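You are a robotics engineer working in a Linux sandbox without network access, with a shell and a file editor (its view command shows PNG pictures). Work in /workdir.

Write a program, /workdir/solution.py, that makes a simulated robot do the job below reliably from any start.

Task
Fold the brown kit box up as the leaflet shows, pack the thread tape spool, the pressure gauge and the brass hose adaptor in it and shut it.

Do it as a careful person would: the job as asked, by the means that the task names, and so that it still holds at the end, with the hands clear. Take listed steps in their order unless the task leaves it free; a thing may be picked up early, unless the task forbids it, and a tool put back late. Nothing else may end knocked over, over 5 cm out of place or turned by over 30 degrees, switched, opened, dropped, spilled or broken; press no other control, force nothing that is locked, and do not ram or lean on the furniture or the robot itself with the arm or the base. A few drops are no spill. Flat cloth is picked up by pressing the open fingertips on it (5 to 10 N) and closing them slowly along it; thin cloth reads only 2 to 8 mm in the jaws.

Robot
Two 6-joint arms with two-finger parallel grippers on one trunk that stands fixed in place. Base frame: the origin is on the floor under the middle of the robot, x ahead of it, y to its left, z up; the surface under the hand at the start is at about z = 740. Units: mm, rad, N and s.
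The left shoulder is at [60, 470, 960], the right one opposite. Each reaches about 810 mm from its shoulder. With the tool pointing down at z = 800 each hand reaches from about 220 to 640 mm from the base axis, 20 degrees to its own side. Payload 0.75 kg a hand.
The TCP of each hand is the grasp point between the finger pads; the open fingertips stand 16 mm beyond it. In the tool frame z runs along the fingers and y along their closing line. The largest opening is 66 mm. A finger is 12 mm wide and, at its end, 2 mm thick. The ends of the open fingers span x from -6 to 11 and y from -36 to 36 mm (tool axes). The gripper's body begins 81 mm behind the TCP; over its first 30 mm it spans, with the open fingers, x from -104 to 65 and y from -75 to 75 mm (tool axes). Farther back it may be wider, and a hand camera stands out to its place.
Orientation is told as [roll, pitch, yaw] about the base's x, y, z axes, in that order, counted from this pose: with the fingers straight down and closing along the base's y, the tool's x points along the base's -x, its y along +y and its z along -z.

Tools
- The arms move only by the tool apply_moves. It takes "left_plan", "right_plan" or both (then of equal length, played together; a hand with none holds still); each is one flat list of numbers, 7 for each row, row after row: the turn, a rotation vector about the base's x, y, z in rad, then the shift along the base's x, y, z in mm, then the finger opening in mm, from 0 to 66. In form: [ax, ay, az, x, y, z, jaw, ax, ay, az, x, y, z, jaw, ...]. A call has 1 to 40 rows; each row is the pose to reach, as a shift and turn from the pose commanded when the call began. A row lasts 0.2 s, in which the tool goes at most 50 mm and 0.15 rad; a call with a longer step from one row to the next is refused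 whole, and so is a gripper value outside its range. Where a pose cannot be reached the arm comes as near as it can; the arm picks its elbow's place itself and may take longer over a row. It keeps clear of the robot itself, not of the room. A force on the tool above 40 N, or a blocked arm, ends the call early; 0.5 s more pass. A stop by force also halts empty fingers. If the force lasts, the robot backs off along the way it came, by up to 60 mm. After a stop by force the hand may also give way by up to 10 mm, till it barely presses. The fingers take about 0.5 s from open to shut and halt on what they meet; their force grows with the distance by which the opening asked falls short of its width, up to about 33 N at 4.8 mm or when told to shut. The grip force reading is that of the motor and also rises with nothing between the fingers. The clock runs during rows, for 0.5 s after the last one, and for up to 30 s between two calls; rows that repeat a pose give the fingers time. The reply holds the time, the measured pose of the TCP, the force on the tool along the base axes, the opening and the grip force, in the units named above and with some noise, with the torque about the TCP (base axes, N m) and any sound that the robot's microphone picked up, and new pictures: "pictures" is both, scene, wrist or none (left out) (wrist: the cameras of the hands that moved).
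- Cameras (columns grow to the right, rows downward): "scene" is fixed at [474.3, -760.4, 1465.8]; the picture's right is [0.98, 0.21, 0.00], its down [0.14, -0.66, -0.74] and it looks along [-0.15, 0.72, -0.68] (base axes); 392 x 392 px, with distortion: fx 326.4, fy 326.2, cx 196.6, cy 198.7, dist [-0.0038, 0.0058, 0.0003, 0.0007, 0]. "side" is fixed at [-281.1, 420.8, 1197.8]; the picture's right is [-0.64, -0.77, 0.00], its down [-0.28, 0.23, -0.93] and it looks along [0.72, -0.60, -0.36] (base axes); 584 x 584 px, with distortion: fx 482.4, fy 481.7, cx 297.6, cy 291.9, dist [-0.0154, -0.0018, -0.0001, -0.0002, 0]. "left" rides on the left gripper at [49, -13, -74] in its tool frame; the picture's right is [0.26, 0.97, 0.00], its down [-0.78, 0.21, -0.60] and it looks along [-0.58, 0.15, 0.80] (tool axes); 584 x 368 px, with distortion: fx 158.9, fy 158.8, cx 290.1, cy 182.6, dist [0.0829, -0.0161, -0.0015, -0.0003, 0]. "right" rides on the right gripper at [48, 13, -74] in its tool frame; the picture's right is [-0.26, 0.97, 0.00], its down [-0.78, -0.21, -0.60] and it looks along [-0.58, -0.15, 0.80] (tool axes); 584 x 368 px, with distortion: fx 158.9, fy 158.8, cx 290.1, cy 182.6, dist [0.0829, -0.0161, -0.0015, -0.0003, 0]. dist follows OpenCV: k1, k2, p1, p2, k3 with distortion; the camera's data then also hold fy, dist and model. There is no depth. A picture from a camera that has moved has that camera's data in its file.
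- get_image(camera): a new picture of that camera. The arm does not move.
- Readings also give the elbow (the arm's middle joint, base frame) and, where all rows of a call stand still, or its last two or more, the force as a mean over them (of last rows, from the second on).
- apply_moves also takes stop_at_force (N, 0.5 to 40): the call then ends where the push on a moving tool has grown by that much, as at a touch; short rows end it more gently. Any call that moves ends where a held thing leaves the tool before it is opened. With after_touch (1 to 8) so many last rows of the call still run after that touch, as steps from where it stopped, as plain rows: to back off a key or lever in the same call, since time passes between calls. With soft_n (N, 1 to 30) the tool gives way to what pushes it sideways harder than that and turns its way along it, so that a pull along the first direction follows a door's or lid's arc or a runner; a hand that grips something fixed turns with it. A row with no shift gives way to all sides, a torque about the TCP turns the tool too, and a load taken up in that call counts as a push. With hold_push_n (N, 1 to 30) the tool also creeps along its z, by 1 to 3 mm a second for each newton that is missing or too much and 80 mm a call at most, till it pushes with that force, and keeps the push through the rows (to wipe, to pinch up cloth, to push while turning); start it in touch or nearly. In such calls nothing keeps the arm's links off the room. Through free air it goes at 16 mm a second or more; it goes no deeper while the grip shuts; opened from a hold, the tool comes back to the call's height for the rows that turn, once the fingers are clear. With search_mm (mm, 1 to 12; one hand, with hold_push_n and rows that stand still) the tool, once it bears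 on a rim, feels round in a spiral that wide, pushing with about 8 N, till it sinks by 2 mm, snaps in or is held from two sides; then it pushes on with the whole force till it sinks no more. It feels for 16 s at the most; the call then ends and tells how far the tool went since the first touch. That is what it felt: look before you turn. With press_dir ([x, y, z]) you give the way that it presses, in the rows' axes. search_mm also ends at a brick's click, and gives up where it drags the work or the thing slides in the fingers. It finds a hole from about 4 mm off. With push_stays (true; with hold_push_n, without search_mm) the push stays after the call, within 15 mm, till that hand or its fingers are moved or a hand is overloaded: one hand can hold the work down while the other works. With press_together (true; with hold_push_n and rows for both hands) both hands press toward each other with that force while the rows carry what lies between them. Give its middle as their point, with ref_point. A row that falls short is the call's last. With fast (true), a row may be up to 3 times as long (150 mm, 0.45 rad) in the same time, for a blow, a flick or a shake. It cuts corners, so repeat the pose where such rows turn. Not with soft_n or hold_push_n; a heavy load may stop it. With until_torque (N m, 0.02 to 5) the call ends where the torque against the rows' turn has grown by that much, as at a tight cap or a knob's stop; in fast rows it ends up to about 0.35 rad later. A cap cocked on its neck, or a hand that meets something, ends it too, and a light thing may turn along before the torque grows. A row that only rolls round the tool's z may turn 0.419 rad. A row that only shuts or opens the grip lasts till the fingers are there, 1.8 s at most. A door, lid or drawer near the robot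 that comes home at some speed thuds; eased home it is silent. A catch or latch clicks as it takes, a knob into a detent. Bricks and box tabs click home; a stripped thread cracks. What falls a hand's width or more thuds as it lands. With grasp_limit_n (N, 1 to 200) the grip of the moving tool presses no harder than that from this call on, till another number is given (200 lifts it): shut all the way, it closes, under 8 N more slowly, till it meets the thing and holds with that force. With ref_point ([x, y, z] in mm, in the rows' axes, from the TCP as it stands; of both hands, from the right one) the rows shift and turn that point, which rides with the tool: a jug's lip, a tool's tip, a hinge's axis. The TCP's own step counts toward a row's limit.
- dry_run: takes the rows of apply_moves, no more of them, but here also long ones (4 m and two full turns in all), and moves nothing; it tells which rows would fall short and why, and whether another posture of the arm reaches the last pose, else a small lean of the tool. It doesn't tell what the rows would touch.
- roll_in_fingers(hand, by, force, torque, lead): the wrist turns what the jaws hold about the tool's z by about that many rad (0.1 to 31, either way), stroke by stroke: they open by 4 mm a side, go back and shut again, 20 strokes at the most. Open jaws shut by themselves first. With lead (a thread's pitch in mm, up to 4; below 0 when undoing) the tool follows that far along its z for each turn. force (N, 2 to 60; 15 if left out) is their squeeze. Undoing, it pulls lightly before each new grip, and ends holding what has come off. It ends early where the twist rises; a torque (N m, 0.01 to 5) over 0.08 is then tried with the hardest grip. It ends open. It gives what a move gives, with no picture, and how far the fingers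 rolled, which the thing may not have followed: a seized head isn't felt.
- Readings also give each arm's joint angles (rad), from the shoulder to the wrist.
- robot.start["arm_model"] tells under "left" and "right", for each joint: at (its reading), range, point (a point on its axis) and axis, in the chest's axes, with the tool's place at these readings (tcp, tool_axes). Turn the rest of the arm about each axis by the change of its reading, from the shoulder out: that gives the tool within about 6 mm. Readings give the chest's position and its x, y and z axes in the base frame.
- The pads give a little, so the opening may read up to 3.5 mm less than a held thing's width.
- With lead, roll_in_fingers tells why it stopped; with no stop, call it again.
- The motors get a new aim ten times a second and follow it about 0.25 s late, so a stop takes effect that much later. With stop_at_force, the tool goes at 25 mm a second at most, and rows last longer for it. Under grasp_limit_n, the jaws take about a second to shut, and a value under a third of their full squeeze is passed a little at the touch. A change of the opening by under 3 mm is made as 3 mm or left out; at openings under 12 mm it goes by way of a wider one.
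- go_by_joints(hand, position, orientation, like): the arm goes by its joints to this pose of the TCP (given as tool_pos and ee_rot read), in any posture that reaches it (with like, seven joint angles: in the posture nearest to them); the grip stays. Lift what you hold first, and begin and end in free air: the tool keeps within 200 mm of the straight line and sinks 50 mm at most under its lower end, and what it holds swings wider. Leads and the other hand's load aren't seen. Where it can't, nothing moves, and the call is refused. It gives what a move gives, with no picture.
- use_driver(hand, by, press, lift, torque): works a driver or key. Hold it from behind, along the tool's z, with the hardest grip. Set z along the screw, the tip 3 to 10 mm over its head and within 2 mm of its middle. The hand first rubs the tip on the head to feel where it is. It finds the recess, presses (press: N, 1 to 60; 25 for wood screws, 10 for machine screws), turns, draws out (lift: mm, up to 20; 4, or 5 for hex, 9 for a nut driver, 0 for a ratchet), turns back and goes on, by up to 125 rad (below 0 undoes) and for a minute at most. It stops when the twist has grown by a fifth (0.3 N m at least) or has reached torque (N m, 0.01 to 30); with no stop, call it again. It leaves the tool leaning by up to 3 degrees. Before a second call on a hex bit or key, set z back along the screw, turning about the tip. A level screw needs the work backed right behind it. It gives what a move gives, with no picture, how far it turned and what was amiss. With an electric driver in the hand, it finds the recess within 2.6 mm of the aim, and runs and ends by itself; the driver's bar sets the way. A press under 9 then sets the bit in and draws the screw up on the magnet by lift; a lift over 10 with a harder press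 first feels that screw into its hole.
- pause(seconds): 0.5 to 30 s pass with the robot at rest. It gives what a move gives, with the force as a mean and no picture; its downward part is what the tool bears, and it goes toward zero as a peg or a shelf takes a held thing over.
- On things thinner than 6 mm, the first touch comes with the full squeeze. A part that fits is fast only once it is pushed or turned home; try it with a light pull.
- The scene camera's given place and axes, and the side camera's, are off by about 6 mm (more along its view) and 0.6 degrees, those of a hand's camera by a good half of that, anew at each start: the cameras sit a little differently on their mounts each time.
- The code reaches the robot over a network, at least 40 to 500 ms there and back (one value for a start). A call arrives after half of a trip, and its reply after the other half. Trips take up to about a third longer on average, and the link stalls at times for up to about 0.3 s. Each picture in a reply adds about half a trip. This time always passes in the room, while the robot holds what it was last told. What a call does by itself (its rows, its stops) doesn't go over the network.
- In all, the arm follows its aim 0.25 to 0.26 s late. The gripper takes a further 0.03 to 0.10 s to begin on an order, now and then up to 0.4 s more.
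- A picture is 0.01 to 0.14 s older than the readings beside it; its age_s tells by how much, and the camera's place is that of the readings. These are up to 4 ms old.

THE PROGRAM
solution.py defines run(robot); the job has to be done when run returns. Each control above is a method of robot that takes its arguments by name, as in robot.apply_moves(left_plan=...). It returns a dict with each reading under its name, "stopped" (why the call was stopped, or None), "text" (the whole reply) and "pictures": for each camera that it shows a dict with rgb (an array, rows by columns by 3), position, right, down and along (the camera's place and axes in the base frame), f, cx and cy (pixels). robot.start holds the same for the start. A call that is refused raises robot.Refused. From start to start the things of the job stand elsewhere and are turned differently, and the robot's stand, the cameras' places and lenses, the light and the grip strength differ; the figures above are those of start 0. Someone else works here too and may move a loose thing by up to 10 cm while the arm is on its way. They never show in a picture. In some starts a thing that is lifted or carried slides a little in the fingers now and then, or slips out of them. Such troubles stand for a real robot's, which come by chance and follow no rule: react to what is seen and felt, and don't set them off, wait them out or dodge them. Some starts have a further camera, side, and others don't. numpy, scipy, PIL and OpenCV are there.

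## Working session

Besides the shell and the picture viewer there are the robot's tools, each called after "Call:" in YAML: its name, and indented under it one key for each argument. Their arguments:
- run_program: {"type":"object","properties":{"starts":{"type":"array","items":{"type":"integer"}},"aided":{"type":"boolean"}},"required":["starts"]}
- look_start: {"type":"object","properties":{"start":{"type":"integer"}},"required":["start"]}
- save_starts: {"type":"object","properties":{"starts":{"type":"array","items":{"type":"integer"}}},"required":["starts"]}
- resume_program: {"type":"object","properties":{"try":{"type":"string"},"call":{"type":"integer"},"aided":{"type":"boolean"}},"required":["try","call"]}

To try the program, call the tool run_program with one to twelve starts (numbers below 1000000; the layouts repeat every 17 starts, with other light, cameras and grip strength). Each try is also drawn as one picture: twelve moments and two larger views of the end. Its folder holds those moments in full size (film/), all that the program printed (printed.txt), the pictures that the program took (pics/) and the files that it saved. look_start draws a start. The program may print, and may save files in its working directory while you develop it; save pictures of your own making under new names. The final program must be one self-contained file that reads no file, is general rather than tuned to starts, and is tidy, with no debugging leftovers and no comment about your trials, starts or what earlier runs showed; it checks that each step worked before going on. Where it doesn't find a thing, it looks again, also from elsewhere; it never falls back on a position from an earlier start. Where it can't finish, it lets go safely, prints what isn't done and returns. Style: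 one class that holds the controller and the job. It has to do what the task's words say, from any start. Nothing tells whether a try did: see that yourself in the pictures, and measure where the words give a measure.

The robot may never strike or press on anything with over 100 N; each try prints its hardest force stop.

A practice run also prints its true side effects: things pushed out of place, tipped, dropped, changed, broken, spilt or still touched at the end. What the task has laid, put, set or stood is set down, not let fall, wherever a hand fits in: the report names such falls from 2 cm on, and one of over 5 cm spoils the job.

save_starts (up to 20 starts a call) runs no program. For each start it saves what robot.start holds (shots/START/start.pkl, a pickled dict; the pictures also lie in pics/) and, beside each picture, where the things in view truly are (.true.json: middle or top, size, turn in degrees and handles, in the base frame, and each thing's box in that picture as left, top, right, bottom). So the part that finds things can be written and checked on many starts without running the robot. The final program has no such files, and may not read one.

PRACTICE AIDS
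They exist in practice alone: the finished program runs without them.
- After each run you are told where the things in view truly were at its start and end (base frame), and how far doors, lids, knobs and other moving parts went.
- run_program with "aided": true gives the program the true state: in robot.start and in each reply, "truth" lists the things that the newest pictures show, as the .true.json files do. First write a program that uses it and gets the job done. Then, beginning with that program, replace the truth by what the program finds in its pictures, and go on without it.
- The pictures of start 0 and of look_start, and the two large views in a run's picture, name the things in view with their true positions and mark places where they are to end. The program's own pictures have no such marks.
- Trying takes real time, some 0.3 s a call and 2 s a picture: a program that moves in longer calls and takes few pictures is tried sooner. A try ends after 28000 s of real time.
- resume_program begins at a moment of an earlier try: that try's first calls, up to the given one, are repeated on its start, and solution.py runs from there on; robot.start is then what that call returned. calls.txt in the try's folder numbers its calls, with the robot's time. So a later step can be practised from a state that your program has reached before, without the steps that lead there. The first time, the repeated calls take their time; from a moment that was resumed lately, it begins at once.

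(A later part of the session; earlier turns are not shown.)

```bash
cd /workdir; cat part_plan.py
```

```text
    # ---- keeping clear --------------------------------------------------------------------

    def balls(self, hand, axes, tip, jaw):
        """The centres and radii of balls that fill hand and forearm, for any array of poses."""
        centres, radii = hand_balls(axes, tip, jaw)
        elbow, wrist = (p[..., None, :] for p in self.arm_pose(hand, self.joints_for(hand, axes, tip))[2:])
        return np.concatenate([centres, wrist + (elbow - wrist) * np.array([[.2], [.4], [.65]])], -2), np.r_[radii, 42, 42, 36]

    def body(self, hand):
        """The balls of a hand where it now is, as rows of x, y, z, radius."""
        centres, radii = self.balls(hand, *self.pose(hand), self.jaw[hand])
        return np.c_[centres, radii]

    def swept(self, hand, ways, index):
        """The balls of a hand at all poses of one way of a track."""
        centres, radii = self.balls(hand, ways.axes[index], ways.tips[index], ways.jaw)
        return np.c_[centres.reshape(-1, 3), np.tile(radii, len(centres))]

    def strained(self, hand, ways, index):
        """The balls of a hand where it is commanded to be while it pushes: the soft joints have to lead."""
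        q = self.joints_for(hand, ways.axes[index, 0], ways.tips[index, 0])
        return self.balls(hand, *self.pose(hand, q + ways.push @ self.jacobian(hand, q)[..., :3, :] / STIFF), ways.jaw)

    def part_balls(self, name):
        radius, height = PARTS[name][:2]
        points = ring(radius - 9, height - 10, 8)
        if name == 'gauge':
            points = np.r_[points, ring(STEM - 9, height - 10, 1 if np.isfinite(self.parts[name][2]) else 12)]
        return balls_at(placed(points, np.nan_to_num(self.parts[name])), 10)

    def scenery(self, without=(), folds=None):
        """Balls on what stands up from the table: the box's panels, the parts and the leaflet."""
        points, _, _, owner = self.rim(self.frames(folds), 14)
        kept = (points[:, 2] > TABLE + 8) & ~np.isin(np.array(NAMES)[owner], list(without))
        return np.vstack([balls_at(points[kept], 2), balls_at(self.obstacles[:0 if 'leaflet' in without else None], 10),
                          *[self.part_balls(name) for name in self.parts if name not in without]])

    @staticmethod
    def gap(centres, radii, others):
        if not len(others):
            return np.full(centres.shape[:-2], 1e3)
        centres = (centres - others[0, :3]).astype(np.float32)
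        spots = (others[:, :3] - others[0, :3]).astype(np.float32)
        square = (centres ** 2).sum(-1)[..., None] + (spots ** 2).sum(1) - 2 * centres @ spots.T
        return ((np.sqrt(np.maximum(square, 0)) - others[:, 3].astype(np.float32)).min(-1) - radii).min(-1)

    @staticmethod
    def for_fingers(ways, scenery):
        """A track in which the ways are disliked that bring a finger near the scenery."""
        x, y, z = np.moveaxis((scenery[:, :3] - ways.tips[..., None, :]) @ ways.axes, -1, 0)
        y, up = abs(y) - ways.jaw / 2, np.clip(-z, 0, 100)
        gap = (np.max([y - 2 - .42 * up, -y - 3, x - 5 - .2 * up, -x - 5 - .36 * up, z], 0) - scenery[:, 3]).min((1, 2), initial=1e3)
        return ways._replace(dislike=np.where(gap < -3, np.inf, ways.dislike + (np.maximum(12 - gap, 0) / 7) ** 2))

    def room(self, centres, radii, arms, scenery, touching=False):
        """The least gap to the table, the robot's plate, another arm and the scenery, which the fingers may be touching."""
        palm = 2 * len(FINGER_BALLS)
        first = palm if touching else 0
        plate = np.hypot(np.maximum(centres[..., 0] - PLATE[0], 0), np.maximum(centres[..., 2] - PLATE[1], 0)) - radii
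        return np.min([(centres[..., palm:, 2] - radii[palm:]).min(-1) - TABLE, plate.min(-1),
                       self.gap(centres, radii, arms) - self.arm_gap,
                       self.gap(centres[..., first:, :], radii[first:], scenery) + 6 * touching], 0)

    def effort(self, hand, ways):
        """What each way of a track costs the arm's joints; infinite where it can't be followed."""
        q = self.joints_for(hand, ways.axes, ways.tips)
        margin = np.minimum(q - Q_LOW - [0, 0, .48, 0, 0, 0], Q_HIGH - q).min(-2) / [1, .35, .8, 1, .9, 1.3]
        wrist = ways.tips - ways.axes[..., 2] * 218
        able = ((margin.min(-1) > ways.margin) & (abs(np.diff(q, axis=-2, prepend=q[..., :1, :])).max((-1, -2)) < 1.5)
                & ((wrist[..., 0] > PLATE[0] + 40) | (wrist[..., 2] > PLATE[1] + 40)).all(-1))
        cost = ((np.maximum(.5 - margin, 0) ** 2).sum(-1) * 20 + .15 * abs(q[..., 0, :] - self.aim[hand]).max(-1)
                + 4 * likeness(q, self.mishaps[hand] + self.futile[hand]).max(-1))
        return np.where(able, cost + ways.dislike, np.inf)

    def choose(self, hand, ways, scenery, arms=(), limit=np.inf):
        """The cost and the index of the best way of a track; None for the index if none costs less than the limit."""
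        off_table = ((ways.tips[..., 2] < TABLE + 8) & (self.inside_table(ways.tips) < 20)).any(1) & ways.push.any()
        effort = np.where(off_table, np.inf, self.effort(hand, ways))
        order, best = effort.argsort()[:600], (limit, None)
        for some in np.array_split(order, len(order) // 20 + 1):
            if effort[some[0]] >= best[0]:
                break
            centres, radii = self.balls(hand, ways.axes[some], ways.tips[some], ways.jaw)
            near = np.concatenate([centres[:, :centres.shape[1] - ways.alone], self.strained(hand, ways, some)[0][:, None]], 1)
            room = np.minimum(self.room(centres, radii, (), scenery, ways.touching).min(1),
                              self.gap(near, radii, arms).min(1) - self.arm_gap)
            cost = np.where(room < 3, np.inf, effort[some] + (np.maximum(25 - room, 0) / 15) ** 2)
            if cost.min() < best[0]:
                best = cost.min(), int(some[cost.argmin()])
        return best

    def choose_hand(self, ways, scenery, hands=HANDS, limit=np.inf):
        """The cost, the hand and the index of the best way of a track for either hand."""
        best = limit, None, None
        for hand in hands:
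            cost, index = self.choose(hand, ways, scenery, (), best[0])
            if index is not None:
                best = cost, hand, index
        return best

    def plan_team(self, work, helper, hands=HANDS, limit=np.inf):
        """The cost, the working hand and the ways (its own, the other hand's) to do two tracks side by side."""
        scenery, best = self.scenery([*PARTS, *work.takes]), (limit, None, None, None)
        if helper is None:
            return (*self.choose_hand(work, scenery, hands, limit), None)
        for hand in hands:
            team = ((hand, work), (OTHER[hand], helper))
            least = [self.choose(*member, scenery, (), best[0])[0] for member in team]
            for first, tries in ((0, 4), (1, 2)):
                leader, ways = team[first]
                for _ in range(tries):
                    cost, index = self.choose(leader, ways, scenery, (), best[0])
                    if cost + least[1 - first] >= best[0]:
                        break
                    arms = np.r_[self.swept(leader, in_company(ways), index), np.c_[self.strained(leader, ways, index)]]
                    extra, other = self.choose(*team[1 - first], scenery, arms, best[0] - cost)
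                    if other is not None:
                        best = (cost + extra, hand, *((index, other) if first == 0 else (other, index)))
                    ways = ways._replace(dislike=np.where(np.arange(len(ways.dislike)) == index, np.inf, ways.dislike))
        return best

    def footprint(self, places):
        """Points on the outlines of the box's panels when it stands at some places."""
        axes, origin = self.box()
        return placed((self.rim(self.frames(), 22)[0] - origin) @ axes + HALF * Z, places)

    def awkward(self, places):
        """What it costs to have the box at some places, given the table's edges, the robot and the leaflet."""
        points = self.footprint(places)
        base = self.inside_table(placed(np.c_[PANELS['base'][3], np.zeros(4)], places)).min(1)
        overhang = np.maximum(-self.inside_table(points), 0).max(1)
        under = np.maximum(np.where(points[..., 2] > TABLE + 10, PLATE[0] + 25, PLATE[0] - 50) - points[..., 0], 0).max(1)
        gap = self.gap(points, 0, balls_at(self.obstacles[self.obstacles[:, 2] < TABLE + 30], 0))
        return (overhang / 50) ** 2 + (under / 30) ** 2 + (np.maximum(20 - base, 0) / 12) ** 2 + (np.maximum(45 - gap, 0) / 12) ** 2

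    def unhandy(self, places):
        """What it costs, once it is time to pack, that the lid lies between the box and the parts."""
        ways = [unit(self.parts[name][:2] - places[:, :2]) for name in self.parts if name not in self.packed]
        behind = sum(np.maximum((way * about(2, places[:, 2])[:, :2, 1]).sum(1), 0) ** 2 for way in ways)
        return 2.5 * behind * (min(self.folds()['wing+'], self.folds()['wing-']) > 80 and not self.packed) + np.zeros(len(places))

    def bother(self, name):
        """What it costs to have a part in the way."""
        return 0 if name in self.packed else 30 if name in self.stuck else 1

    def in_the_way(self, zone):
        """The parts on the table that touch some balls."""
        return [name for name in self.parts
                if name not in self.packed and self.gap(self.part_balls(name)[:, :3], 10, zone) < 0]

    def zone(self, team, places=()):
        """Balls on the room that some hands (hand, track, index) need, and the box at some places."""
        return np.vstack([balls_at(self.footprint(np.reshape(places, (-1, 3))), 22),
                          *[self.swept(*member) + [0, 0, 0, 14] for member in team if member[2] is not None]])

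    def holding(self, spots, work=None):
        """The ways to press the card down with the shut fingers at one of some spots (x, y, dislike), as help for a track."""
        against, stages = (np.zeros(3), ()) if work is None else (work.push, work.stages)
        usable = STANCES[:, 2] % 60 == 0
        pairs = grid(range(len(spots)), np.flatnonzero(usable)).astype(int)
        spots = np.array(spots, float)[pairs[:, 0]]
        tips = placed(spots * [1, 1, 0], self.place())[:, None] + np.array([[3], [62]]) * Z
        axes, card = self.box()[0] @ STANCE_AXES[pairs[:, 1]], self.scenery([*PARTS, 'leaflet']) + [0, 0, 0, 3]
        centres, radii = hand_balls(axes, tips[:, 0], 0)
        palm = 2 * len(FINGER_BALLS)
        room = np.minimum(self.gap(centres[:, palm:], radii[palm:], card), (centres[..., 2] - radii)[:, palm:].min(1) - TABLE)
        for folds in stages:
            room = np.minimum(room, self.gap(centres, radii, self.scenery({*NAMES, *PARTS, 'leaflet'} - set(folds), folds)) + 4)
        dislike = spots[:, 2] + (STANCES[pairs[:, 1], 1] / 60) ** 2 + np.where(room < 9, np.inf, (np.maximum(22 - room, 0) / 9) ** 2)
        return self.for_fingers(track(axes, tips, 0, dislike)._replace(push=-BRACE * against - 18 * Z), card)

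    def handles(self):
        """The ways to take hold of the box: by a side that stands, else by pressing on the flat card."""
        options = [(end, y, lean, flip) for end in '+-' if 70 < self.folds()['side' + end] < 110
                   for y in (-25, -5, 20) for lean in range(-45, 46, 15) for flip in (1, -1)]
        if not options:
            return self.holding([(0, 20, 0), (0, -35, .2), (0, 175, 1)])
        frames, axes, tips = self.frames(), [], []
        for end, y, lean, flip in options:
            sign, (panel, origin) = int(end + '1'), frames['side' + end][:2]
            axes.append(panel @ about(2, np.radians(lean)) @ np.c_[Y * flip * -sign, Z * flip, -sign * X])
            tips.append(origin + panel @ [sign * 117.5, y, 0] + np.array([[0], [50]]) * Z)
        ways = track(np.array(axes), tips, 34, np.array([(lean / 70) ** 2 for _, _, lean, _ in options]))
        return self.for_fingers(ways, self.scenery(('side+', 'side-')))

    def grasps(self, name, place, yaws, leans=(0,)):
        """The ways to have a part that stands at a place between the jaws: down at it, and above it."""
        radius, height = PARTS[name][:2]
        yaw, lean = grid(yaws, np.radians(leans)).T
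        axes = about(2, place[2] + yaw - np.pi / 2) @ about(1, lean) @ DOWN
        boxed = self.in_box(place)
        tips = (np.r_[place[:2], TABLE + height / 2 + 2 * HALF * boxed]
                + axes[:, :, 2] * ((height / 2 - 4 - 5 * abs(np.sin(lean))) / np.cos(lean))[:, None])
        return track(axes, tips[:, None] + np.array([[0], [70]]) * Z, min(66, 2 * radius + 26 - 18 * boxed),
                     (lean / np.where(lean < 0, .35, .5)) ** 2)._replace(margin=.13 if max(leans) < 35 else .03)

    def in_box(self, place):
        return bool((abs(self.in_frame(place)[:2]) < (80, 62)).all())

    def plan_shift(self, handles, start, goal, limit=np.inf):
        """The cost, the hand, the track and its index for taking the box from place to place by one of its handles."""
        steps = [carried(handles, self.place(), place) for place in np.linspace(start, goal, 3)]
        ways = handles._replace(axes=np.concatenate([s.axes for s in steps], 1), tips=np.concatenate([s.tips for s in steps], 1))
        cost, hand, index = self.choose_hand(ways, balls_at(self.obstacles, 10), HANDS, limit)
        return cost, hand, ways, index

    def box_map(self, handles):
        """A grid of places for the box, what it costs to get to and to be at each, and the place before it on the way."""
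        start = self.place()
        ticks = [s + 31 * np.arange(min(0, (low - s) // 31), max(0, (high - s) // 31) + 1)
                 for s, low, high in zip(start, (335, -240), (585, 320))]
        ticks.append(start[2] + np.arange(24 if handles.jaw else 1) * np.pi / 12)
        places, shape = grid(*ticks), [len(t) for t in ticks]
        awkward, points = self.awkward(places), self.footprint(places)
        few = self.some_ways(handles, 40)
        grip = np.min([self.effort(hand, carried(few, start, places)).min(1) for hand in HANDS], 0)
        crowd = sum(self.bother(name) * (self.gap(points, 22, balls_at(np.r_[place[:2], TABLE], PARTS[name][0])) < 0)
                    for name, place in self.parts.items())
        toll = 1 + 2 * awkward + np.minimum(grip, 50) / 4 + crowd
        cells, links = grid(*map(range, shape)).astype(int), []
        for step in grid(*[(-1, 0, 1)] * 3).astype(int):
            near = np.flatnonzero(((cells + step >= 0) & (cells + step < shape))[:, :2].all(1))
            far = np.ravel_multi_index((cells[near] + step).T, shape, 'wrap')
            links.append((np.linalg.norm(step * [.1, .1, .15]) * (toll[near] + toll[far]) / 2, near, far))
        lengths, near, far = np.concatenate(links, 1)
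        graph = coo_matrix((lengths, (near.astype(int), far.astype(int))), shape=(len(places),) * 2)
        way, before = dijkstra(graph, indices=abs(places - start).sum(1).argmin(), return_predecessors=True)
        return places, way + (way > 0) + awkward + self.unhandy(places), before

    @staticmethod
    def some_ways(ways, count, usable=True):
        """A sample of the ways of a track, at their first pose only."""
        order = np.random.default_rng(0).permutation(np.flatnonzero(np.isfinite(ways.dislike) & usable))[:count]
        return track(ways.axes[order, :1], ways.tips[order, :1], ways.jaw, ways.dislike[order])

    def team_costs(self, work, helper, hands, places):
        """A quick guess at what two tracks side by side cost with the box at each of many places."""
        def clash(others):
            centres, radii = hand_balls(others.axes[:, 0], others.tips[:, 0], others.jaw)
            gaps = np.array([self.gap(centres[:, 9:], radii[9:], np.c_[c[:, 9:].reshape(-1, 3), np.tile(radii[9:], len(c))])
                             for c in hand_balls(*in_company(work)[:3])[0]])
            return np.where(gaps < self.arm_gap + 3, np.inf, (np.maximum(40 - gaps, 0) / 25) ** 2)

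        if helper is not None:
            helper = self.some_ways(helper, 1500)
            helper = self.some_ways(helper, 300, np.isfinite(clash(helper)).mean(0) > .2)
            clashes = clash(helper)
        costs = np.full(len(places), np.inf)
        for hand in hands:
            own = self.effort(hand, carried(work, self.place(), places))
            able = own.min(1) < 12
            if helper is not None and able.any():
                other = self.effort(OTHER[hand], carried(helper, self.place(), places[able]))
                own[able] += np.array([(other + row).min(1, initial=np.inf) for row in clashes]).T * .8
            costs[able] = np.minimum(costs[able], own[able].min(1))
        return costs

    def legs(self, handles, path):
        """Split a path of places into straight moves that one hand each can make: (start, goal, hand, track, index)."""
        out = []
        while len(path) > 1:
            for i in range(len(path) - 1, 0, -1):
                if self.awkward(np.linspace(path[0], path[i], 9)).max() < self.awkward(path[:i + 1]).max() + .5:
                    _, *mover = self.plan_shift(handles, path[0], path[i], 7 if i > 1 else np.inf)
                    if mover[0]:
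                        break
            else:
                return []
            out.append((path[0], path[i], *mover))
            path = path[i:]
        return out

    def better_place(self, work, helper, hands, limit):
        """Where the box should go for a step, if that and the way there cost less than a limit.

        Gives the cost, the places to move it to one after the other, and the room that all this needs.
        """
        start, handles = self.place(), self.handles()
        places, cost, before = self.box_map(handles)
        bound = np.full(len(places), np.inf)
        near = (cost < min(limit, 40)) & (before >= 0)
        if near.any():
            bound[near] = cost[near] + self.team_costs(work, helper, hands, places[near])
        best = limit, [], None
        for count, i in enumerate(bound.argsort()):
            if bound[i] >= best[0] or count > (25 if best[1] else 250):
                break
            there = [ways and carried(ways, start, places[i]) for ways in (work, helper)]
            self.state[SLOT['box']] = places[i]
            total, hand, *indices = self.plan_team(*there, hands, best[0] - cost[i])
            self.state[SLOT['box']] = start
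            if hand:
                path = [i]
                while before[path[0]] >= 0:
                    path.insert(0, before[path[0]])
                legs = self.legs(handles, np.c_[places[path, :2], np.unwrap(places[path, 2])])
                if legs:
                    zone = self.zone([*zip((hand, OTHER[hand]), there, indices), *[leg[2:] for leg in legs]],
                                     [np.linspace(*leg[:2], 12) for leg in legs])
                    total += cost[i] + .5 * (len(legs) - 1) + .7 * sum(map(self.bother, self.in_the_way(zone)))
                    if total < best[0]:
                        best = total, [leg[1] for leg in legs], zone
        self.note('place', start, best[:2], count)
        return best

    def joint_line(self, hand, a, b):
        """Rows on the straight line between two postures."""
        tools, tcps = self.arm_pose(hand, np.linspace(a, b, 9))[:2]
        swings = np.linalg.norm(turn_of(tools[1:] @ np.swapaxes(tools[:-1], 1, 2)), axis=1)
        count = 8 * max(np.linalg.norm(np.diff(tcps, axis=0), axis=1).max() / 36, swings.max() / .125)
        return np.linspace(a, b, int(count) + 2)[1:]

    def route(self, hand, axes, tip, jaw):
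        """Rows that lead through free air to a pose, over and around what is in the way; None if there are none."""
        arms, scenery = self.body(OTHER[hand]), self.scenery()

        def room(q):
            tools, tips = self.pose(hand, q)
            return np.minimum(self.room(*self.balls(hand, tools, tips, jaw), arms, scenery), tips[:, 2] - TABLE - 10), tips

        ends = [self.pose(hand, self.aim[hand]), (axes, tip)]
        shifts = [Z * 40, Z * 90, Z * 160, *(about(2, np.arange(6) * np.pi / 3) @ [90, 0, 70])]
        poses = ends + [self.parking(hand)] + [(a, p + s) for a, p in ends for s in shifts + [a[:, 2] * -60]]
        stops = np.array([self.joints_for(hand, *pose) for pose in poses])
        able = ((stops > Q_LOW) & (stops < Q_HIGH)).all(1)
        if not able[1]:
            return None
        able[0] = True
        stops = stops[able]
        at_ends, places = room(stops[:2])
        cost, lines = np.linalg.norm(stops - stops[:, None], axis=2) * 5 + 1, {}
        while True:
            before, legs, node = dijkstra(cost, indices=0, return_predecessors=True)[1], [], 1
            while node > 0:
                legs.insert(0, (before[node], node))
                node = before[node]
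            if node < 0:
                return None
            if all(leg in lines for leg in legs):
                return np.concatenate([lines[leg] for leg in legs])
            for leg in set(legs) - set(lines):
                lines[leg] = self.joint_line(hand, *stops[list(leg)])
                gaps, tips = room(lines[leg])
                wanted = np.minimum(22, (at_ends - 2 + .25 * np.linalg.norm(tips[:, None] - places, axis=2)).min(1))
                short = (wanted - gaps).clip(0).max()
                blocked = (gaps < np.minimum(wanted, 6) - 4).any()
                cost[leg] = np.inf if blocked else len(lines[leg]) + 1 + short ** 2 / 4

    def travel(self, hand, axes, tip, jaw, **how):
        rows = self.route(hand, axes, tip, max(jaw, self.jaw[hand]))
        if rows is None:
            raise RuntimeError(f'no free way for the {hand} hand')
        self.play({hand: [(q, jaw, np.zeros(3)) for q in rows]}, **how)

    @staticmethod
    def parking(hand):
        side = 1 if hand == 'left' else -1
        return leaning(-45 * side, 10, -45 * side), np.array([320.0, 350 * side, TABLE + 210])

    def viewpoints(self, hand, keys, ranges, sight, known):
        """Poses from which a hand's camera sees some points, best along a line of sight and unlike known postures."""
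        eye = self.mount[hand][1]
        axes = np.tile(STANCE_AXES, (len(ranges), 1, 1))
        far = np.repeat(ranges, len(STANCE_AXES))
        tips = keys.mean(0) - apply(axes, eye + unit(np.array([-.1, 0, 1])) * far[:, None])
        rays = (keys - (tips + axes @ eye)[:, None]) @ axes
        seen = (abs(rays[..., 0] / rays[..., 2] + .11) < .31) & (abs(rays[..., 1] / rays[..., 2]) < 1.2)
        dislike = (5 * (1 - seen.mean(1)) + far / 200 + 8 * (1 - axes[:, :, 2] @ sight)
                   + 4 * likeness(self.joints_for(hand, axes, tips), known))
        return track(axes, tips[:, None], 0, np.where(tips[:, 2] > TABLE + 70, dislike, np.inf), False)
```

```bash
cd /workdir; sed -n 1,400p part_job.py
```

```text
    # ---- small steps ----------------------------------------------------------------------

    def spot(self, name, point, folds=None):
        """A point of the flat blank as it lies in the room, with its panel's outward way and face normal."""
        axes, origin = self.frames(folds)[name][:2]
        return origin + axes @ np.r_[point, 0], axes @ np.r_[PANELS[name][2], 0], axes[:, 2]

    def at(self, x, y, z):
        axes, origin = self.box()
        return origin + axes @ [x, y, z]

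    def in_room(self, place):
        """Where a place (x, y, yaw) in the box frame lies in the room."""
        return np.r_[self.at(*place[:2], 0)[:2], self.place()[2] + place[2]]

    def in_frame(self, place):
        offset = place - self.place()
        return np.r_[offset[:2] @ self.box()[0][:2, :2], offset[2]]

    @staticmethod
    def finger_skin(axes, jaw=0.0, sides=(1, -1)):
        """Points on the edges of the fingers' last 40 mm, from the middle of the fingertips."""
        ring = np.linspace(FINGER_END, np.roll(FINGER_END, -1, 0), 4)[:-1].reshape(-1, 3)
        edges = FINGER_END + (FINGER_UP - FINGER_END) * np.linspace(0, 4 / 3, 21)[:, None, None]
        one = np.r_[ring, edges.reshape(-1, 3)] + Y * jaw / 2
        return np.concatenate([one * [1, side, 1] for side in sides]) @ np.swapaxes(axes, -1, -2)

    def behind(self, name, point, folds, skin, side=1):
        """Where the end of a finger with this skin goes to touch a panel near a point, from under or (-1) over it."""
        axes, origin = self.frames(folds)[name][:2]
        corners = np.array(PANELS[name][3], float)
        normals = unit((np.roll(corners, -1, 0) - corners)[:, ::-1] * [1, -1])
        local = skin @ axes
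        over = ((local[:, :2] + point) @ normals.T < (corners * normals).sum(1) + 1).all(1)
        return origin + axes @ np.r_[point, -side * (HALF + (side * local[over, 2]).max(initial=0))]

    def count(self, name):
        """Count a try at something; gives the number of earlier ones."""
        self.tries[name] += 1
        return self.tries[name] - 1

    def park(self, hand):
        self.let_go(hand)
        if np.linalg.norm(self.pose(hand)[1] - self.parking(hand)[1]) > 30:
            self.travel(hand, *self.parking(hand), self.jaw[hand])

    def let_go(self, hand):
        if hand == self.holder:
            self.holder = None
            tip = self.pose(hand)[1]
            self.move(hand, [(None, tip + 3 * Z, None, np.zeros(3))], free=False, rest=0)
            self.move(hand, [(None, tip + 65 * Z)])
            self.loosen(2, .01)

    def go(self, hand, axes, tip, jaw, zone=np.zeros((0, 4))):
        """Travel to a pose, with the other hand out of a zone and out of the way if it is idle; gives a shot from there."""
        other = OTHER[hand]
        if other != self.holder:
            centres, radii = self.balls(hand, axes, tip, jaw)
            body = self.body(other)
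            if self.gap(body[:, :3], body[:, 3], np.r_[zone, np.c_[centres, radii]]) < 25 or self.route(hand, axes, tip, jaw) is None:
                self.park(other)
        self.travel(hand, axes, tip, jaw, pictures='wrist')
        return self.shot(hand, self.reading)

    def approach(self, hand, axes, tip, jaw, *zone):
        self.watch_box([self.go(hand, axes, tip, jaw, *zone)])

    def look_at(self, keys, known, ranges=(210, 290), sight=-Z, hands=HANDS):
        """A shot of some points by the hand that has the best view; known lists the postures used, and grows."""
        best = np.inf, None
        for hand in hands:
            ways = self.viewpoints(hand, keys, ranges, sight, [q for h, q in known if h == hand])
            cost, index = self.choose(hand, ways, self.scenery(), (), best[0])
            if index is not None:
                best = cost, hand, ways.axes[index, 0], ways.tips[index, 0]
        if best[1] is None:
            raise RuntimeError('no hand gets a view')
        shot = self.go(*best[1:], 0, balls_at(np.linspace(keys.mean(0), best[3], 5), 30))
        known.append((best[1], self.aim[best[1]]))
        return shot

    def refit_box(self, shots):
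        """Fit the box to some shots; where they deny it, look for it further off. Gives whether it is where it was."""
        state, doubt, place = self.state.copy(), self.doubt.copy(), self.place()
        self.fit(shots)
        borne, denied = self.evidence(shots)
        self.note('watch', borne, denied, self.place() - place)
        if borne > 30 and denied < .3 * borne:
            return True
        self.state, self.doubt = state, doubt
        shots = shots + [self.shot(camera) for camera in self.fixed]
        _, staying = self.find_box(shots, place, (0, 0, 0), (14, 14, .08))
        there, agreement = self.find_box(shots, place, (130, 130, .65), (14, 14, .08))
        self.note('search', staying, agreement, there - place)
        if agreement > max(.3, staying * 1.15 + .05):
            self.believe(there)
        self.fit(shots)
        borne, denied = self.evidence(shots)
        if denied > 2 * borne + 30:
            raise RuntimeError('the box is not to be seen')
        return np.linalg.norm((self.place() - place) * [1, 1, 150]) < 25

    def watch_box(self, shots):
        stayed = self.refit_box(shots)
        self.parts.update({name: self.in_room(place) for name, place in self.packed.items()})
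        if not stayed:
            raise RuntimeError('the box has moved')

    def inspect(self, name, angles, along=(), sight=None):
        """Let go of the box, look at a panel and measure its crease; gives the angle."""
        self.let_go(self.holder or 'left')
        known = []
        for _ in range(3):
            points, _, _, owner = self.rim(self.frames(), 14)
            _, out, face = self.spot(name, (0, 0), {name: 90})
            shot = self.look_at(points[np.isin(np.array(NAMES)[owner], (name, PANELS[name][0], *along))], known,
                                sight=unit(-out - (.45 if 'wing' in name else .1) * face) if sight is None else sight)
            self.loosen(4, .03)
            self.watch_box([shot])
            if self.measure([shot], name, angles, along):
                break
        else:
            if np.subtract(*self.evidence([shot], names=(name, *along))) < 1:
                raise RuntimeError(f'the {name} cannot be made out')
        self.probe(shot['camera'], 'inspected ' + name, False)
        return self.folds()[name]

    def recognise(self, states, favour, span):
        """Look at the box, within a span of its y, from both ends; gives whether it is in the first of some states.

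        That state is favoured by so many pixels. The creases are left as they are seen.
        """
        self.let_go(self.holder or 'left')
        known, scores = [], np.eye(len(states))[0] * favour
        for sight in ((1, 0, -1), (-1, 0, -1)):
            corners = np.array([self.at(*corner) for corner in grid((-80, 80), span, (0, 80))])
            shot = self.look_at(corners, known, (260, 330), unit(self.box()[0] @ sight))
            self.loosen(4, .03)
            scores = self.likeliest(shot, states, scores)
            self.note('state', states[scores.argmax()], np.sort(scores)[:-4:-1], {k: self.true_folds().get(k) for k in states[0]})
            self.watch_box([shot])
        return scores.argmax() == 0

    def stands(self, name):
        """Whether a side, an ear, a wing or the flap is seen to stand as it should."""
        if name not in OVERFOLDS:
            return self.inspect(name, np.arange(-45, 130, 5.0)) > 72
        ears = [ear for ear in HINGES if PANELS[ear][0] == name]
        angle = self.inspect(name, np.arange(0, 130, 5.0), ears)
        for ear in ears:
            self.expect(ear, np.interp(angle, (83, 96), (0, -46)), 7)
        return angle > OVERFOLDS[name].least

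    def hold(self, hand, axes, tip, force, push=np.zeros(3), *zone):
        """Press the card down with the shut fingers, coming in against a push so that the joints' friction resists it."""
        skin, start = self.finger_skin(axes), self.box()
        low, spot = skin[skin[:, 2].argmin()], ((tip - start[1]) @ start[0])[:2]
        self.approach(hand, axes, self.at(*spot, 65) - low, 0, *zone)
        touch = self.at(*spot, HALF) - low
        self.move(hand, [(None, touch + 10 * Z + 5 * unit(push))])
        self.holder = hand
        self.move(hand, [(None, touch), (None, touch, None, -force * Z)], 5, free=False)
        self.loosen(3, .015)

    def station(self, work, helper, hands, enough):
        """The cost of a step, where to move the box for it, the room needed, and the team for where the box now is."""
        cost, hand, *indices = self.plan_team(work, helper, hands)
        zone = self.zone(zip((hand, OTHER[hand]), (work, helper), indices)) if hand else np.zeros((0, 4))
        here = self.place()[None]
        cost += (self.awkward(here) + self.unhandy(here))[0] + .7 * sum(map(self.bother, self.in_the_way(zone)))
        self.note('team', cost, hand, indices)
        better = self.better_place(work, helper, hands, cost - .3) if cost > enough else None
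        return (*(better if better and better[1] else (cost, [], zone)), hand, indices)

    def team_up(self, work, helper, hands=HANDS, enough=2.5):
        """Get the box to where two hands can follow two tracks well, and the parts out of their way.

        Gives the working hand, the two tracks as they then lie, and the way chosen from each.
        """
        for _ in range(6):
            start = self.place()
            cost, goals, zone, hand, indices = self.station(work, helper, hands, enough)
            if not np.isfinite(cost):
                break
            if not (goals or self.in_the_way(zone)):
                return hand, work, helper, *indices
            self.clear(zone)
            for goal in goals:
                self.shift_box(goal)
            enough = max(enough, cost)
            work, helper = (ways and carried(ways, start, self.place()) for ways in (work, helper))
        raise RuntimeError('a part of the box is out of reach')

    def hold_for(self, work, spots, force, enough=3):
        """Team up for a track while the other hand holds the card down; gives the hand, its way and that way's axes."""
        hand, work, helper, index, other = self.team_up(work, self.holding(spots, work), HANDS, enough)
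        self.hold(OTHER[hand], helper.axes[other, 0], helper.tips[other, 0], force, work.push)
        return hand, index, work.axes[index, 0]

    def shift_box(self, goal):
        """Slide the box to a place, held by a side or, while it is flat, under the fingertips."""
        start = self.place()
        _, hand, ways, index = self.plan_shift(self.handles(), start, goal)
        if hand is None:
            raise RuntimeError('the box is out of reach')
        zone = self.zone([(hand, ways, index)])
        self.note('shift', hand, start, goal)
        if not ways.jaw:
            self.hold(hand, ways.axes[index, 0], ways.tips[index, 0], 8, np.zeros(3), zone)
            return self.drag(hand, goal)
        self.approach(hand, ways.axes[index, 1], ways.tips[index, 1], ways.jaw, zone)
        path = carried(ways, start, np.linspace(self.place(), goal, 7))
        stops = list(zip(path.axes[:, index, 0], path.tips[:, index, 0]))
        self.move(hand, stops[:1], 12)
        self.move(hand, [(None, None, 10), (None, None, 0), (), ()] + stops[1:], 12, free=False)
        self.state[SLOT['box']] = goal
        self.loosen(5, .05)
        self.move(hand, [(None, None, ways.jaw), (), (), (None, stops[-1][1] + 55 * Z)], 12, pictures='wrist')
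        self.watch_box([self.shot(hand, self.reading)])

    def drag(self, hand, goal):
        for _ in range(4):
            shift = (goal - self.place()) * [1, 1, 0]
            if np.linalg.norm(shift) < 8:
                break
            tip = self.pose(hand)[1] * [1, 1, 0] + self.pose(hand, self.aim[hand])[1] * Z
            shift *= min(1, 120 / np.linalg.norm(shift))
            if not np.isfinite(self.effort(hand, track(self.pose(hand)[0][None], [tip + shift], 0, 0))[0]):
                break
            self.move(hand, [(None, tip, None, unit(shift) * 3 - 8 * Z), (None, tip + shift), (None, None, None, -8 * Z)],
                      12, free=False, pictures='wrist')
            shots = [self.shot(hand, self.reading)] + [self.shot(camera) for camera in self.fixed]
            self.believe(self.find_box(shots, self.place() + (self.pose(hand)[1] - tip) * [.85, .85, 0], (40, 40, .2), (10, 10, .05))[0])
            self.fit(shots)
            self.probe(hand, 'dragged', False)
        self.let_go(hand)

    # ---- the parts ------------------------------------------------------------------------

    def spot_part(self, name, shots, middle=(450, 0), span=(280, 640), least=.55):
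        """Look for a part within a span of a middle; gives whether it was found."""
        place, _ = self.find_part(name, shots, np.array(middle), span, 6)
        place, agreement = self.find_part(name, shots, place, (8, 8), 2)
        self.note('part', name, place, agreement, len(shots), self.true_part(name))
        if agreement > least:
            if np.isnan(place[2]) and np.hypot(*(place - self.parts.get(name, place))[:2]) < 25:
                place[2] = self.parts.get(name, place)[2]
            self.parts[name] = place
        return agreement > least

    def seek_part(self, name):
        """Find a part anew: near where it was, else all over the table until two views agree."""
        def look(place):
            return self.look_at(placed(ring(80, 0), np.r_[place[:2], 0]), known, (290, 380))

        shots, known = [self.shot(camera) for camera in self.fixed], []
        if name in self.parts:
            if self.spot_part(name, shots, self.parts[name], (18, 18), .65):
                return
            shots.append(look(self.parts[name]))
            if self.spot_part(name, shots[-1:], self.parts[name], (130, 130), .65):
                return
        for place in (self.place(), (400, -250), (560, -100), (560, 150), (350, -450), (350, 350), (300, 0)):
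            if self.spot_part(name, shots, least=1.1):
                return
            shots.append(look(place))
        if not self.spot_part(name, shots):
            raise RuntimeError(f'the {name} is not to be seen')

    def parallax(self, name, shots, spots):
        """How far a part is from the first of two spots at which it seemed to be; they differ if the hand's height is misjudged."""
        eyes = np.array([self.view(shot)['eye'] for shot in shots])
        slopes = (spots - eyes[:, :2]) / (eyes[:, 2:] - TABLE - .8 * PARTS[name][1])
        shift, change = spots[1] - spots[0], slopes[1] - slopes[0]
        higher = np.clip(-(change @ shift) / (change @ change + .06), -2, 9)
        return np.r_[shift + slopes[1] * higher, -higher]

    def pick(self, name, yaws, leans, hands):
        """Take hold of a part, looking at it again from above and from close by."""
        for _ in range(5):
            place = np.nan_to_num(self.parts[name])
            ways = self.for_fingers(self.grasps(name, place, yaws, leans), self.scenery([name]))
            _, hand, index = self.choose_hand(ways, self.scenery(PARTS), hands)
            if hand is None:
                raise RuntimeError(f'the {name} is out of reach')
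            shot = self.go(hand, ways.axes[index, 1], ways.tips[index, 1], 66, self.swept(hand, ways, index))
            if not self.spot_part(name, [shot], place, (130, 130)):
                self.seek_part(name)
                continue
            change = (self.parts[name] - place) * [1, 1, name == 'gauge']
            if not (np.hypot(*change[:2]) < 25 and abs(wrap(change[2])) < .35):
                continue
            ways, place = carried(ways, place, place + change), self.parts[name]
            self.move(hand, [(ways.axes[index, 0], ways.tips[index, 0] + 32 * Z, ways.jaw)], 15, pictures='wrist')
            close = self.shot(hand, self.reading)
            if self.spot_part(name, [close], place, (10, 10)):
                break
        else:
            raise RuntimeError(f'the {name} does not stay in view')
        tip = ways.tips[index, 0] + self.parallax(name, (shot, close), np.array([place[:2], self.parts[name][:2]]))
        self.move(hand, [(None, tip + 28 * Z), (None, tip)], 8)
        self.move(hand, [(None, None, 0)], free=False, rest=4)
        self.probe(hand, 'gripped', False)
        if not self.grips(hand, name):
            raise RuntimeError(f'the {name} is not in the jaws')
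        self.carrier = hand

    def grips(self, hand, name):
        return abs(self.reading[hand + '_opening'] - PARTS[name][2]) < 8

    def carry_path(self, name, hand, axes, tip):
        """The poses that take a part to above a pose, as low and as straight as what stands between allows."""
        tools, line = self.pose(hand, np.linspace(self.aim[hand], self.joints_for(hand, axes, tip), 31))
        across = unit(np.cross(Z, line[-1] - line[0]))
        bends = [line[[10, 20]] + across * aside for aside in (0, 35, -35, 70, -70, 110, -110, 160, -160)]
        bends += [[self.at(x, y, 0), self.at(x, 10, 0)] for x in (-150, 150) for y in (100, 200, 260, 330)]
        tips = np.array([evenly(np.r_[line[:1], bend, line[-1:]] * [1, 1, 0], len(line)) for bend in bends])
        between = np.linalg.norm(tips[:, :, None] - tips[:, None], axis=-1)
        low = self.scenery([name, 'leaflet'])
        far = np.linalg.norm(tips[..., None, :2] - low[:, :2], axis=-1)
        near = far < np.minimum(55, np.maximum(far[:, :1], 38) - 1 + between[:, 0, :, None] / 5)
        need = np.where(near, low[:, 2] + low[:, 3], 0).max(-1, initial=0) + 16
        tips[..., 2] = (need[:, None] - between).max(-1)
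        tips = np.concatenate([np.maximum(tips, (-np.inf, -np.inf, TABLE + least)) for least in (28, 50, 72)])
        ways = track(np.broadcast_to(tools, tips.shape + (3,)), tips, 66, 0)
        room = self.room(*self.balls(hand, ways.axes, tips, 66), self.body(OTHER[hand]), self.scenery([name]), True)
        cost = (np.minimum(self.effort(hand, ways), 100) + (np.maximum(32 - room, 0) ** 2).mean(1) / 6 + (tips[..., 2].max(1) - TABLE) / 12
                + np.linalg.norm(np.diff(tips, axis=1), axis=2).sum(1) / 200 + (self.inside_table(tips) < 15).any(1) * 5)
        self.note('carry', cost.argmin(), cost.min(), tips[cost.argmin(), :, 2].max() - TABLE, room[cost.argmin()].min())
        return list(zip(tools, tips[cost.argmin()]))

    def carry(self, name, hand, axes, tip):
        """Take the part in a hand to above a pose, and go on if it only slides in the fingers; gives a shot from there."""
        self.park(OTHER[hand])
        for tries_left in (2, 1, 0):
            path, before = self.carry_path(name, hand, axes, tip), self.pose(hand)[0]
            try:
                self.move(hand, path[:1], 12, free=False, carrying=True, rest=0)
                self.move(hand, path[1:], 22, free=False, carrying=True, rest=2, pictures='wrist')
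                return self.shot(hand, self.reading)
            except RuntimeError:
                if not (tries_left and self.grips(hand, name)):
                    raise
            finally:
                self.parts[name] = np.r_[self.pose(hand)[1][:2], self.parts[name][2] + turn_of(self.pose(hand)[0] @ before.T)[2]]

    def set_down(self, name, hand, axes, tip):
        """Lower the part in a hand until it stands, let go of it and see where it is; gives a shot from above it."""
        self.move(hand, [(axes, np.r_[tip[:2], self.pose(hand, self.aim[hand])[1][2]]), (axes, tip + 5 * Z)], 10, free=False, rest=0)
        self.move(hand, [(axes, tip), (None, None, None, -3 * Z)], 3, free=False)
        self.probe(hand, 'put', False)
        self.carrier = None
        opening = min(66, max(self.reading[hand + '_opening'], PARTS[name][2]) + 9)
        self.move(hand, [(None, None, opening), (), (), (None, None, None, np.zeros(3)), (None, tip + 25 * Z)], 10, free=False, rest=0)
        self.move(hand, [(None, tip + 75 * Z), (None, None, 66)], rest=2, pictures='wrist')
        shot = self.shot(hand, self.reading)
        if not self.spot_part(name, [shot], tip, (60, 60)):
            self.seek_part(name)
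        return shot

    def plan_aside(self, name, hand, pose, zone, taker):
        """The cost of the best spot outside a zone for a part that a hand holds in a pose, and the pose there.

        The spot is to be easy for the hand that is to take the part next, or else far from the middle of the work.
        """
        start = np.r_[self.parts[name][:2], 0]
        spots = grid(np.arange(260, 730, 20), np.arange(-560, 660, 20), [0])
        spots = spots[(self.inside_table(spots) > 45) & (np.linalg.norm((spots - self.place())[:, :2], axis=1) > 100)]
        bearing = np.arctan2(*(np.r_[spots, [start]] - self.shoulder[hand]).T[1::-1])
        spots[:, 2] = bearing[:-1] - bearing[-1]
        there = carried(track(pose[0][None], [pose[1]], 66, 0), start, spots)
        upright = carried(track(about(2, np.arange(4) * np.pi / 2) @ DOWN, [pose[1]], 66, 0), start, spots)
        ease = {h: np.minimum(self.effort(h, upright).min(1), 5) + np.maximum(
            np.linalg.norm((spots - self.shoulder[h])[:, :2], axis=1) - 540, 0) / 40 + np.maximum(320 - spots[:, 0], 0) / 15 for h in HANDS}
        points = placed(np.array([[0, 0, 10.]]), spots)
        solid = self.gap(points, 0, np.r_[self.scenery([name]), balls_at(self.footprint(self.place()), 0),
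                                          balls_at(np.r_[self.obstacles * [1, 1, 0] + TABLE * Z, self.clutter], 45)])
        free, middle = self.gap(points, 0, zone), np.linalg.norm(spots[:, :2] - (430, 50), axis=1)
        cost = (self.effort(hand, there)[:, 0] + (np.maximum(85 - solid, 0) / 20) ** 2
                + (2 * ease[taker] if taker else np.minimum(*ease.values()) + np.maximum(430 - middle, 0) / 50)
                + np.where(free < 42, 12 + ease[OTHER[hand]], (np.maximum(90 - free, 0) / 45) ** 2)
                + np.linalg.norm((spots - start)[:, :2], axis=1) / 500 + (np.maximum(90 - self.inside_table(spots), 0) / 45) ** 2)
        ways = track(there.axes[:, 0, 0], there.tips[:, 0], 66, np.where(solid > 45, cost, np.inf))
        cost, index = self.choose(hand, ways, self.scenery(PARTS))
        return cost, index is not None and (ways.axes[index, 0], ways.tips[index, 0])

    def set_aside(self, name, zone, taker=None):
        """Move a part out of a zone, to where it can be taken up again."""
        yaws = np.radians([yaw for yaw in range(0, 360, 15) if name != 'gauge' or 45 <= yaw % 180 <= 135])
        options = []
        for hand in HANDS:
            for lean in ((-10, 0, 10), (-20, 20), (-30, 30), (-54, -50, -46, -40, 40, 46)):
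                ways = self.for_fingers(self.grasps(name, np.nan_to_num(self.parts[name]), yaws, lean), self.scenery([name]))
                cost, index = self.choose(hand, ways, self.scenery(PARTS))
                if index is not None:
                    options.append((cost + self.plan_aside(name, hand, (ways.axes[index, 0], ways.tips[index, 0]), zone, taker)[0], hand, lean))
        cost, hand, leans = min(options, default=(np.inf, None, None))
        self.stuck.add(name)
        if not np.isfinite(cost):
```

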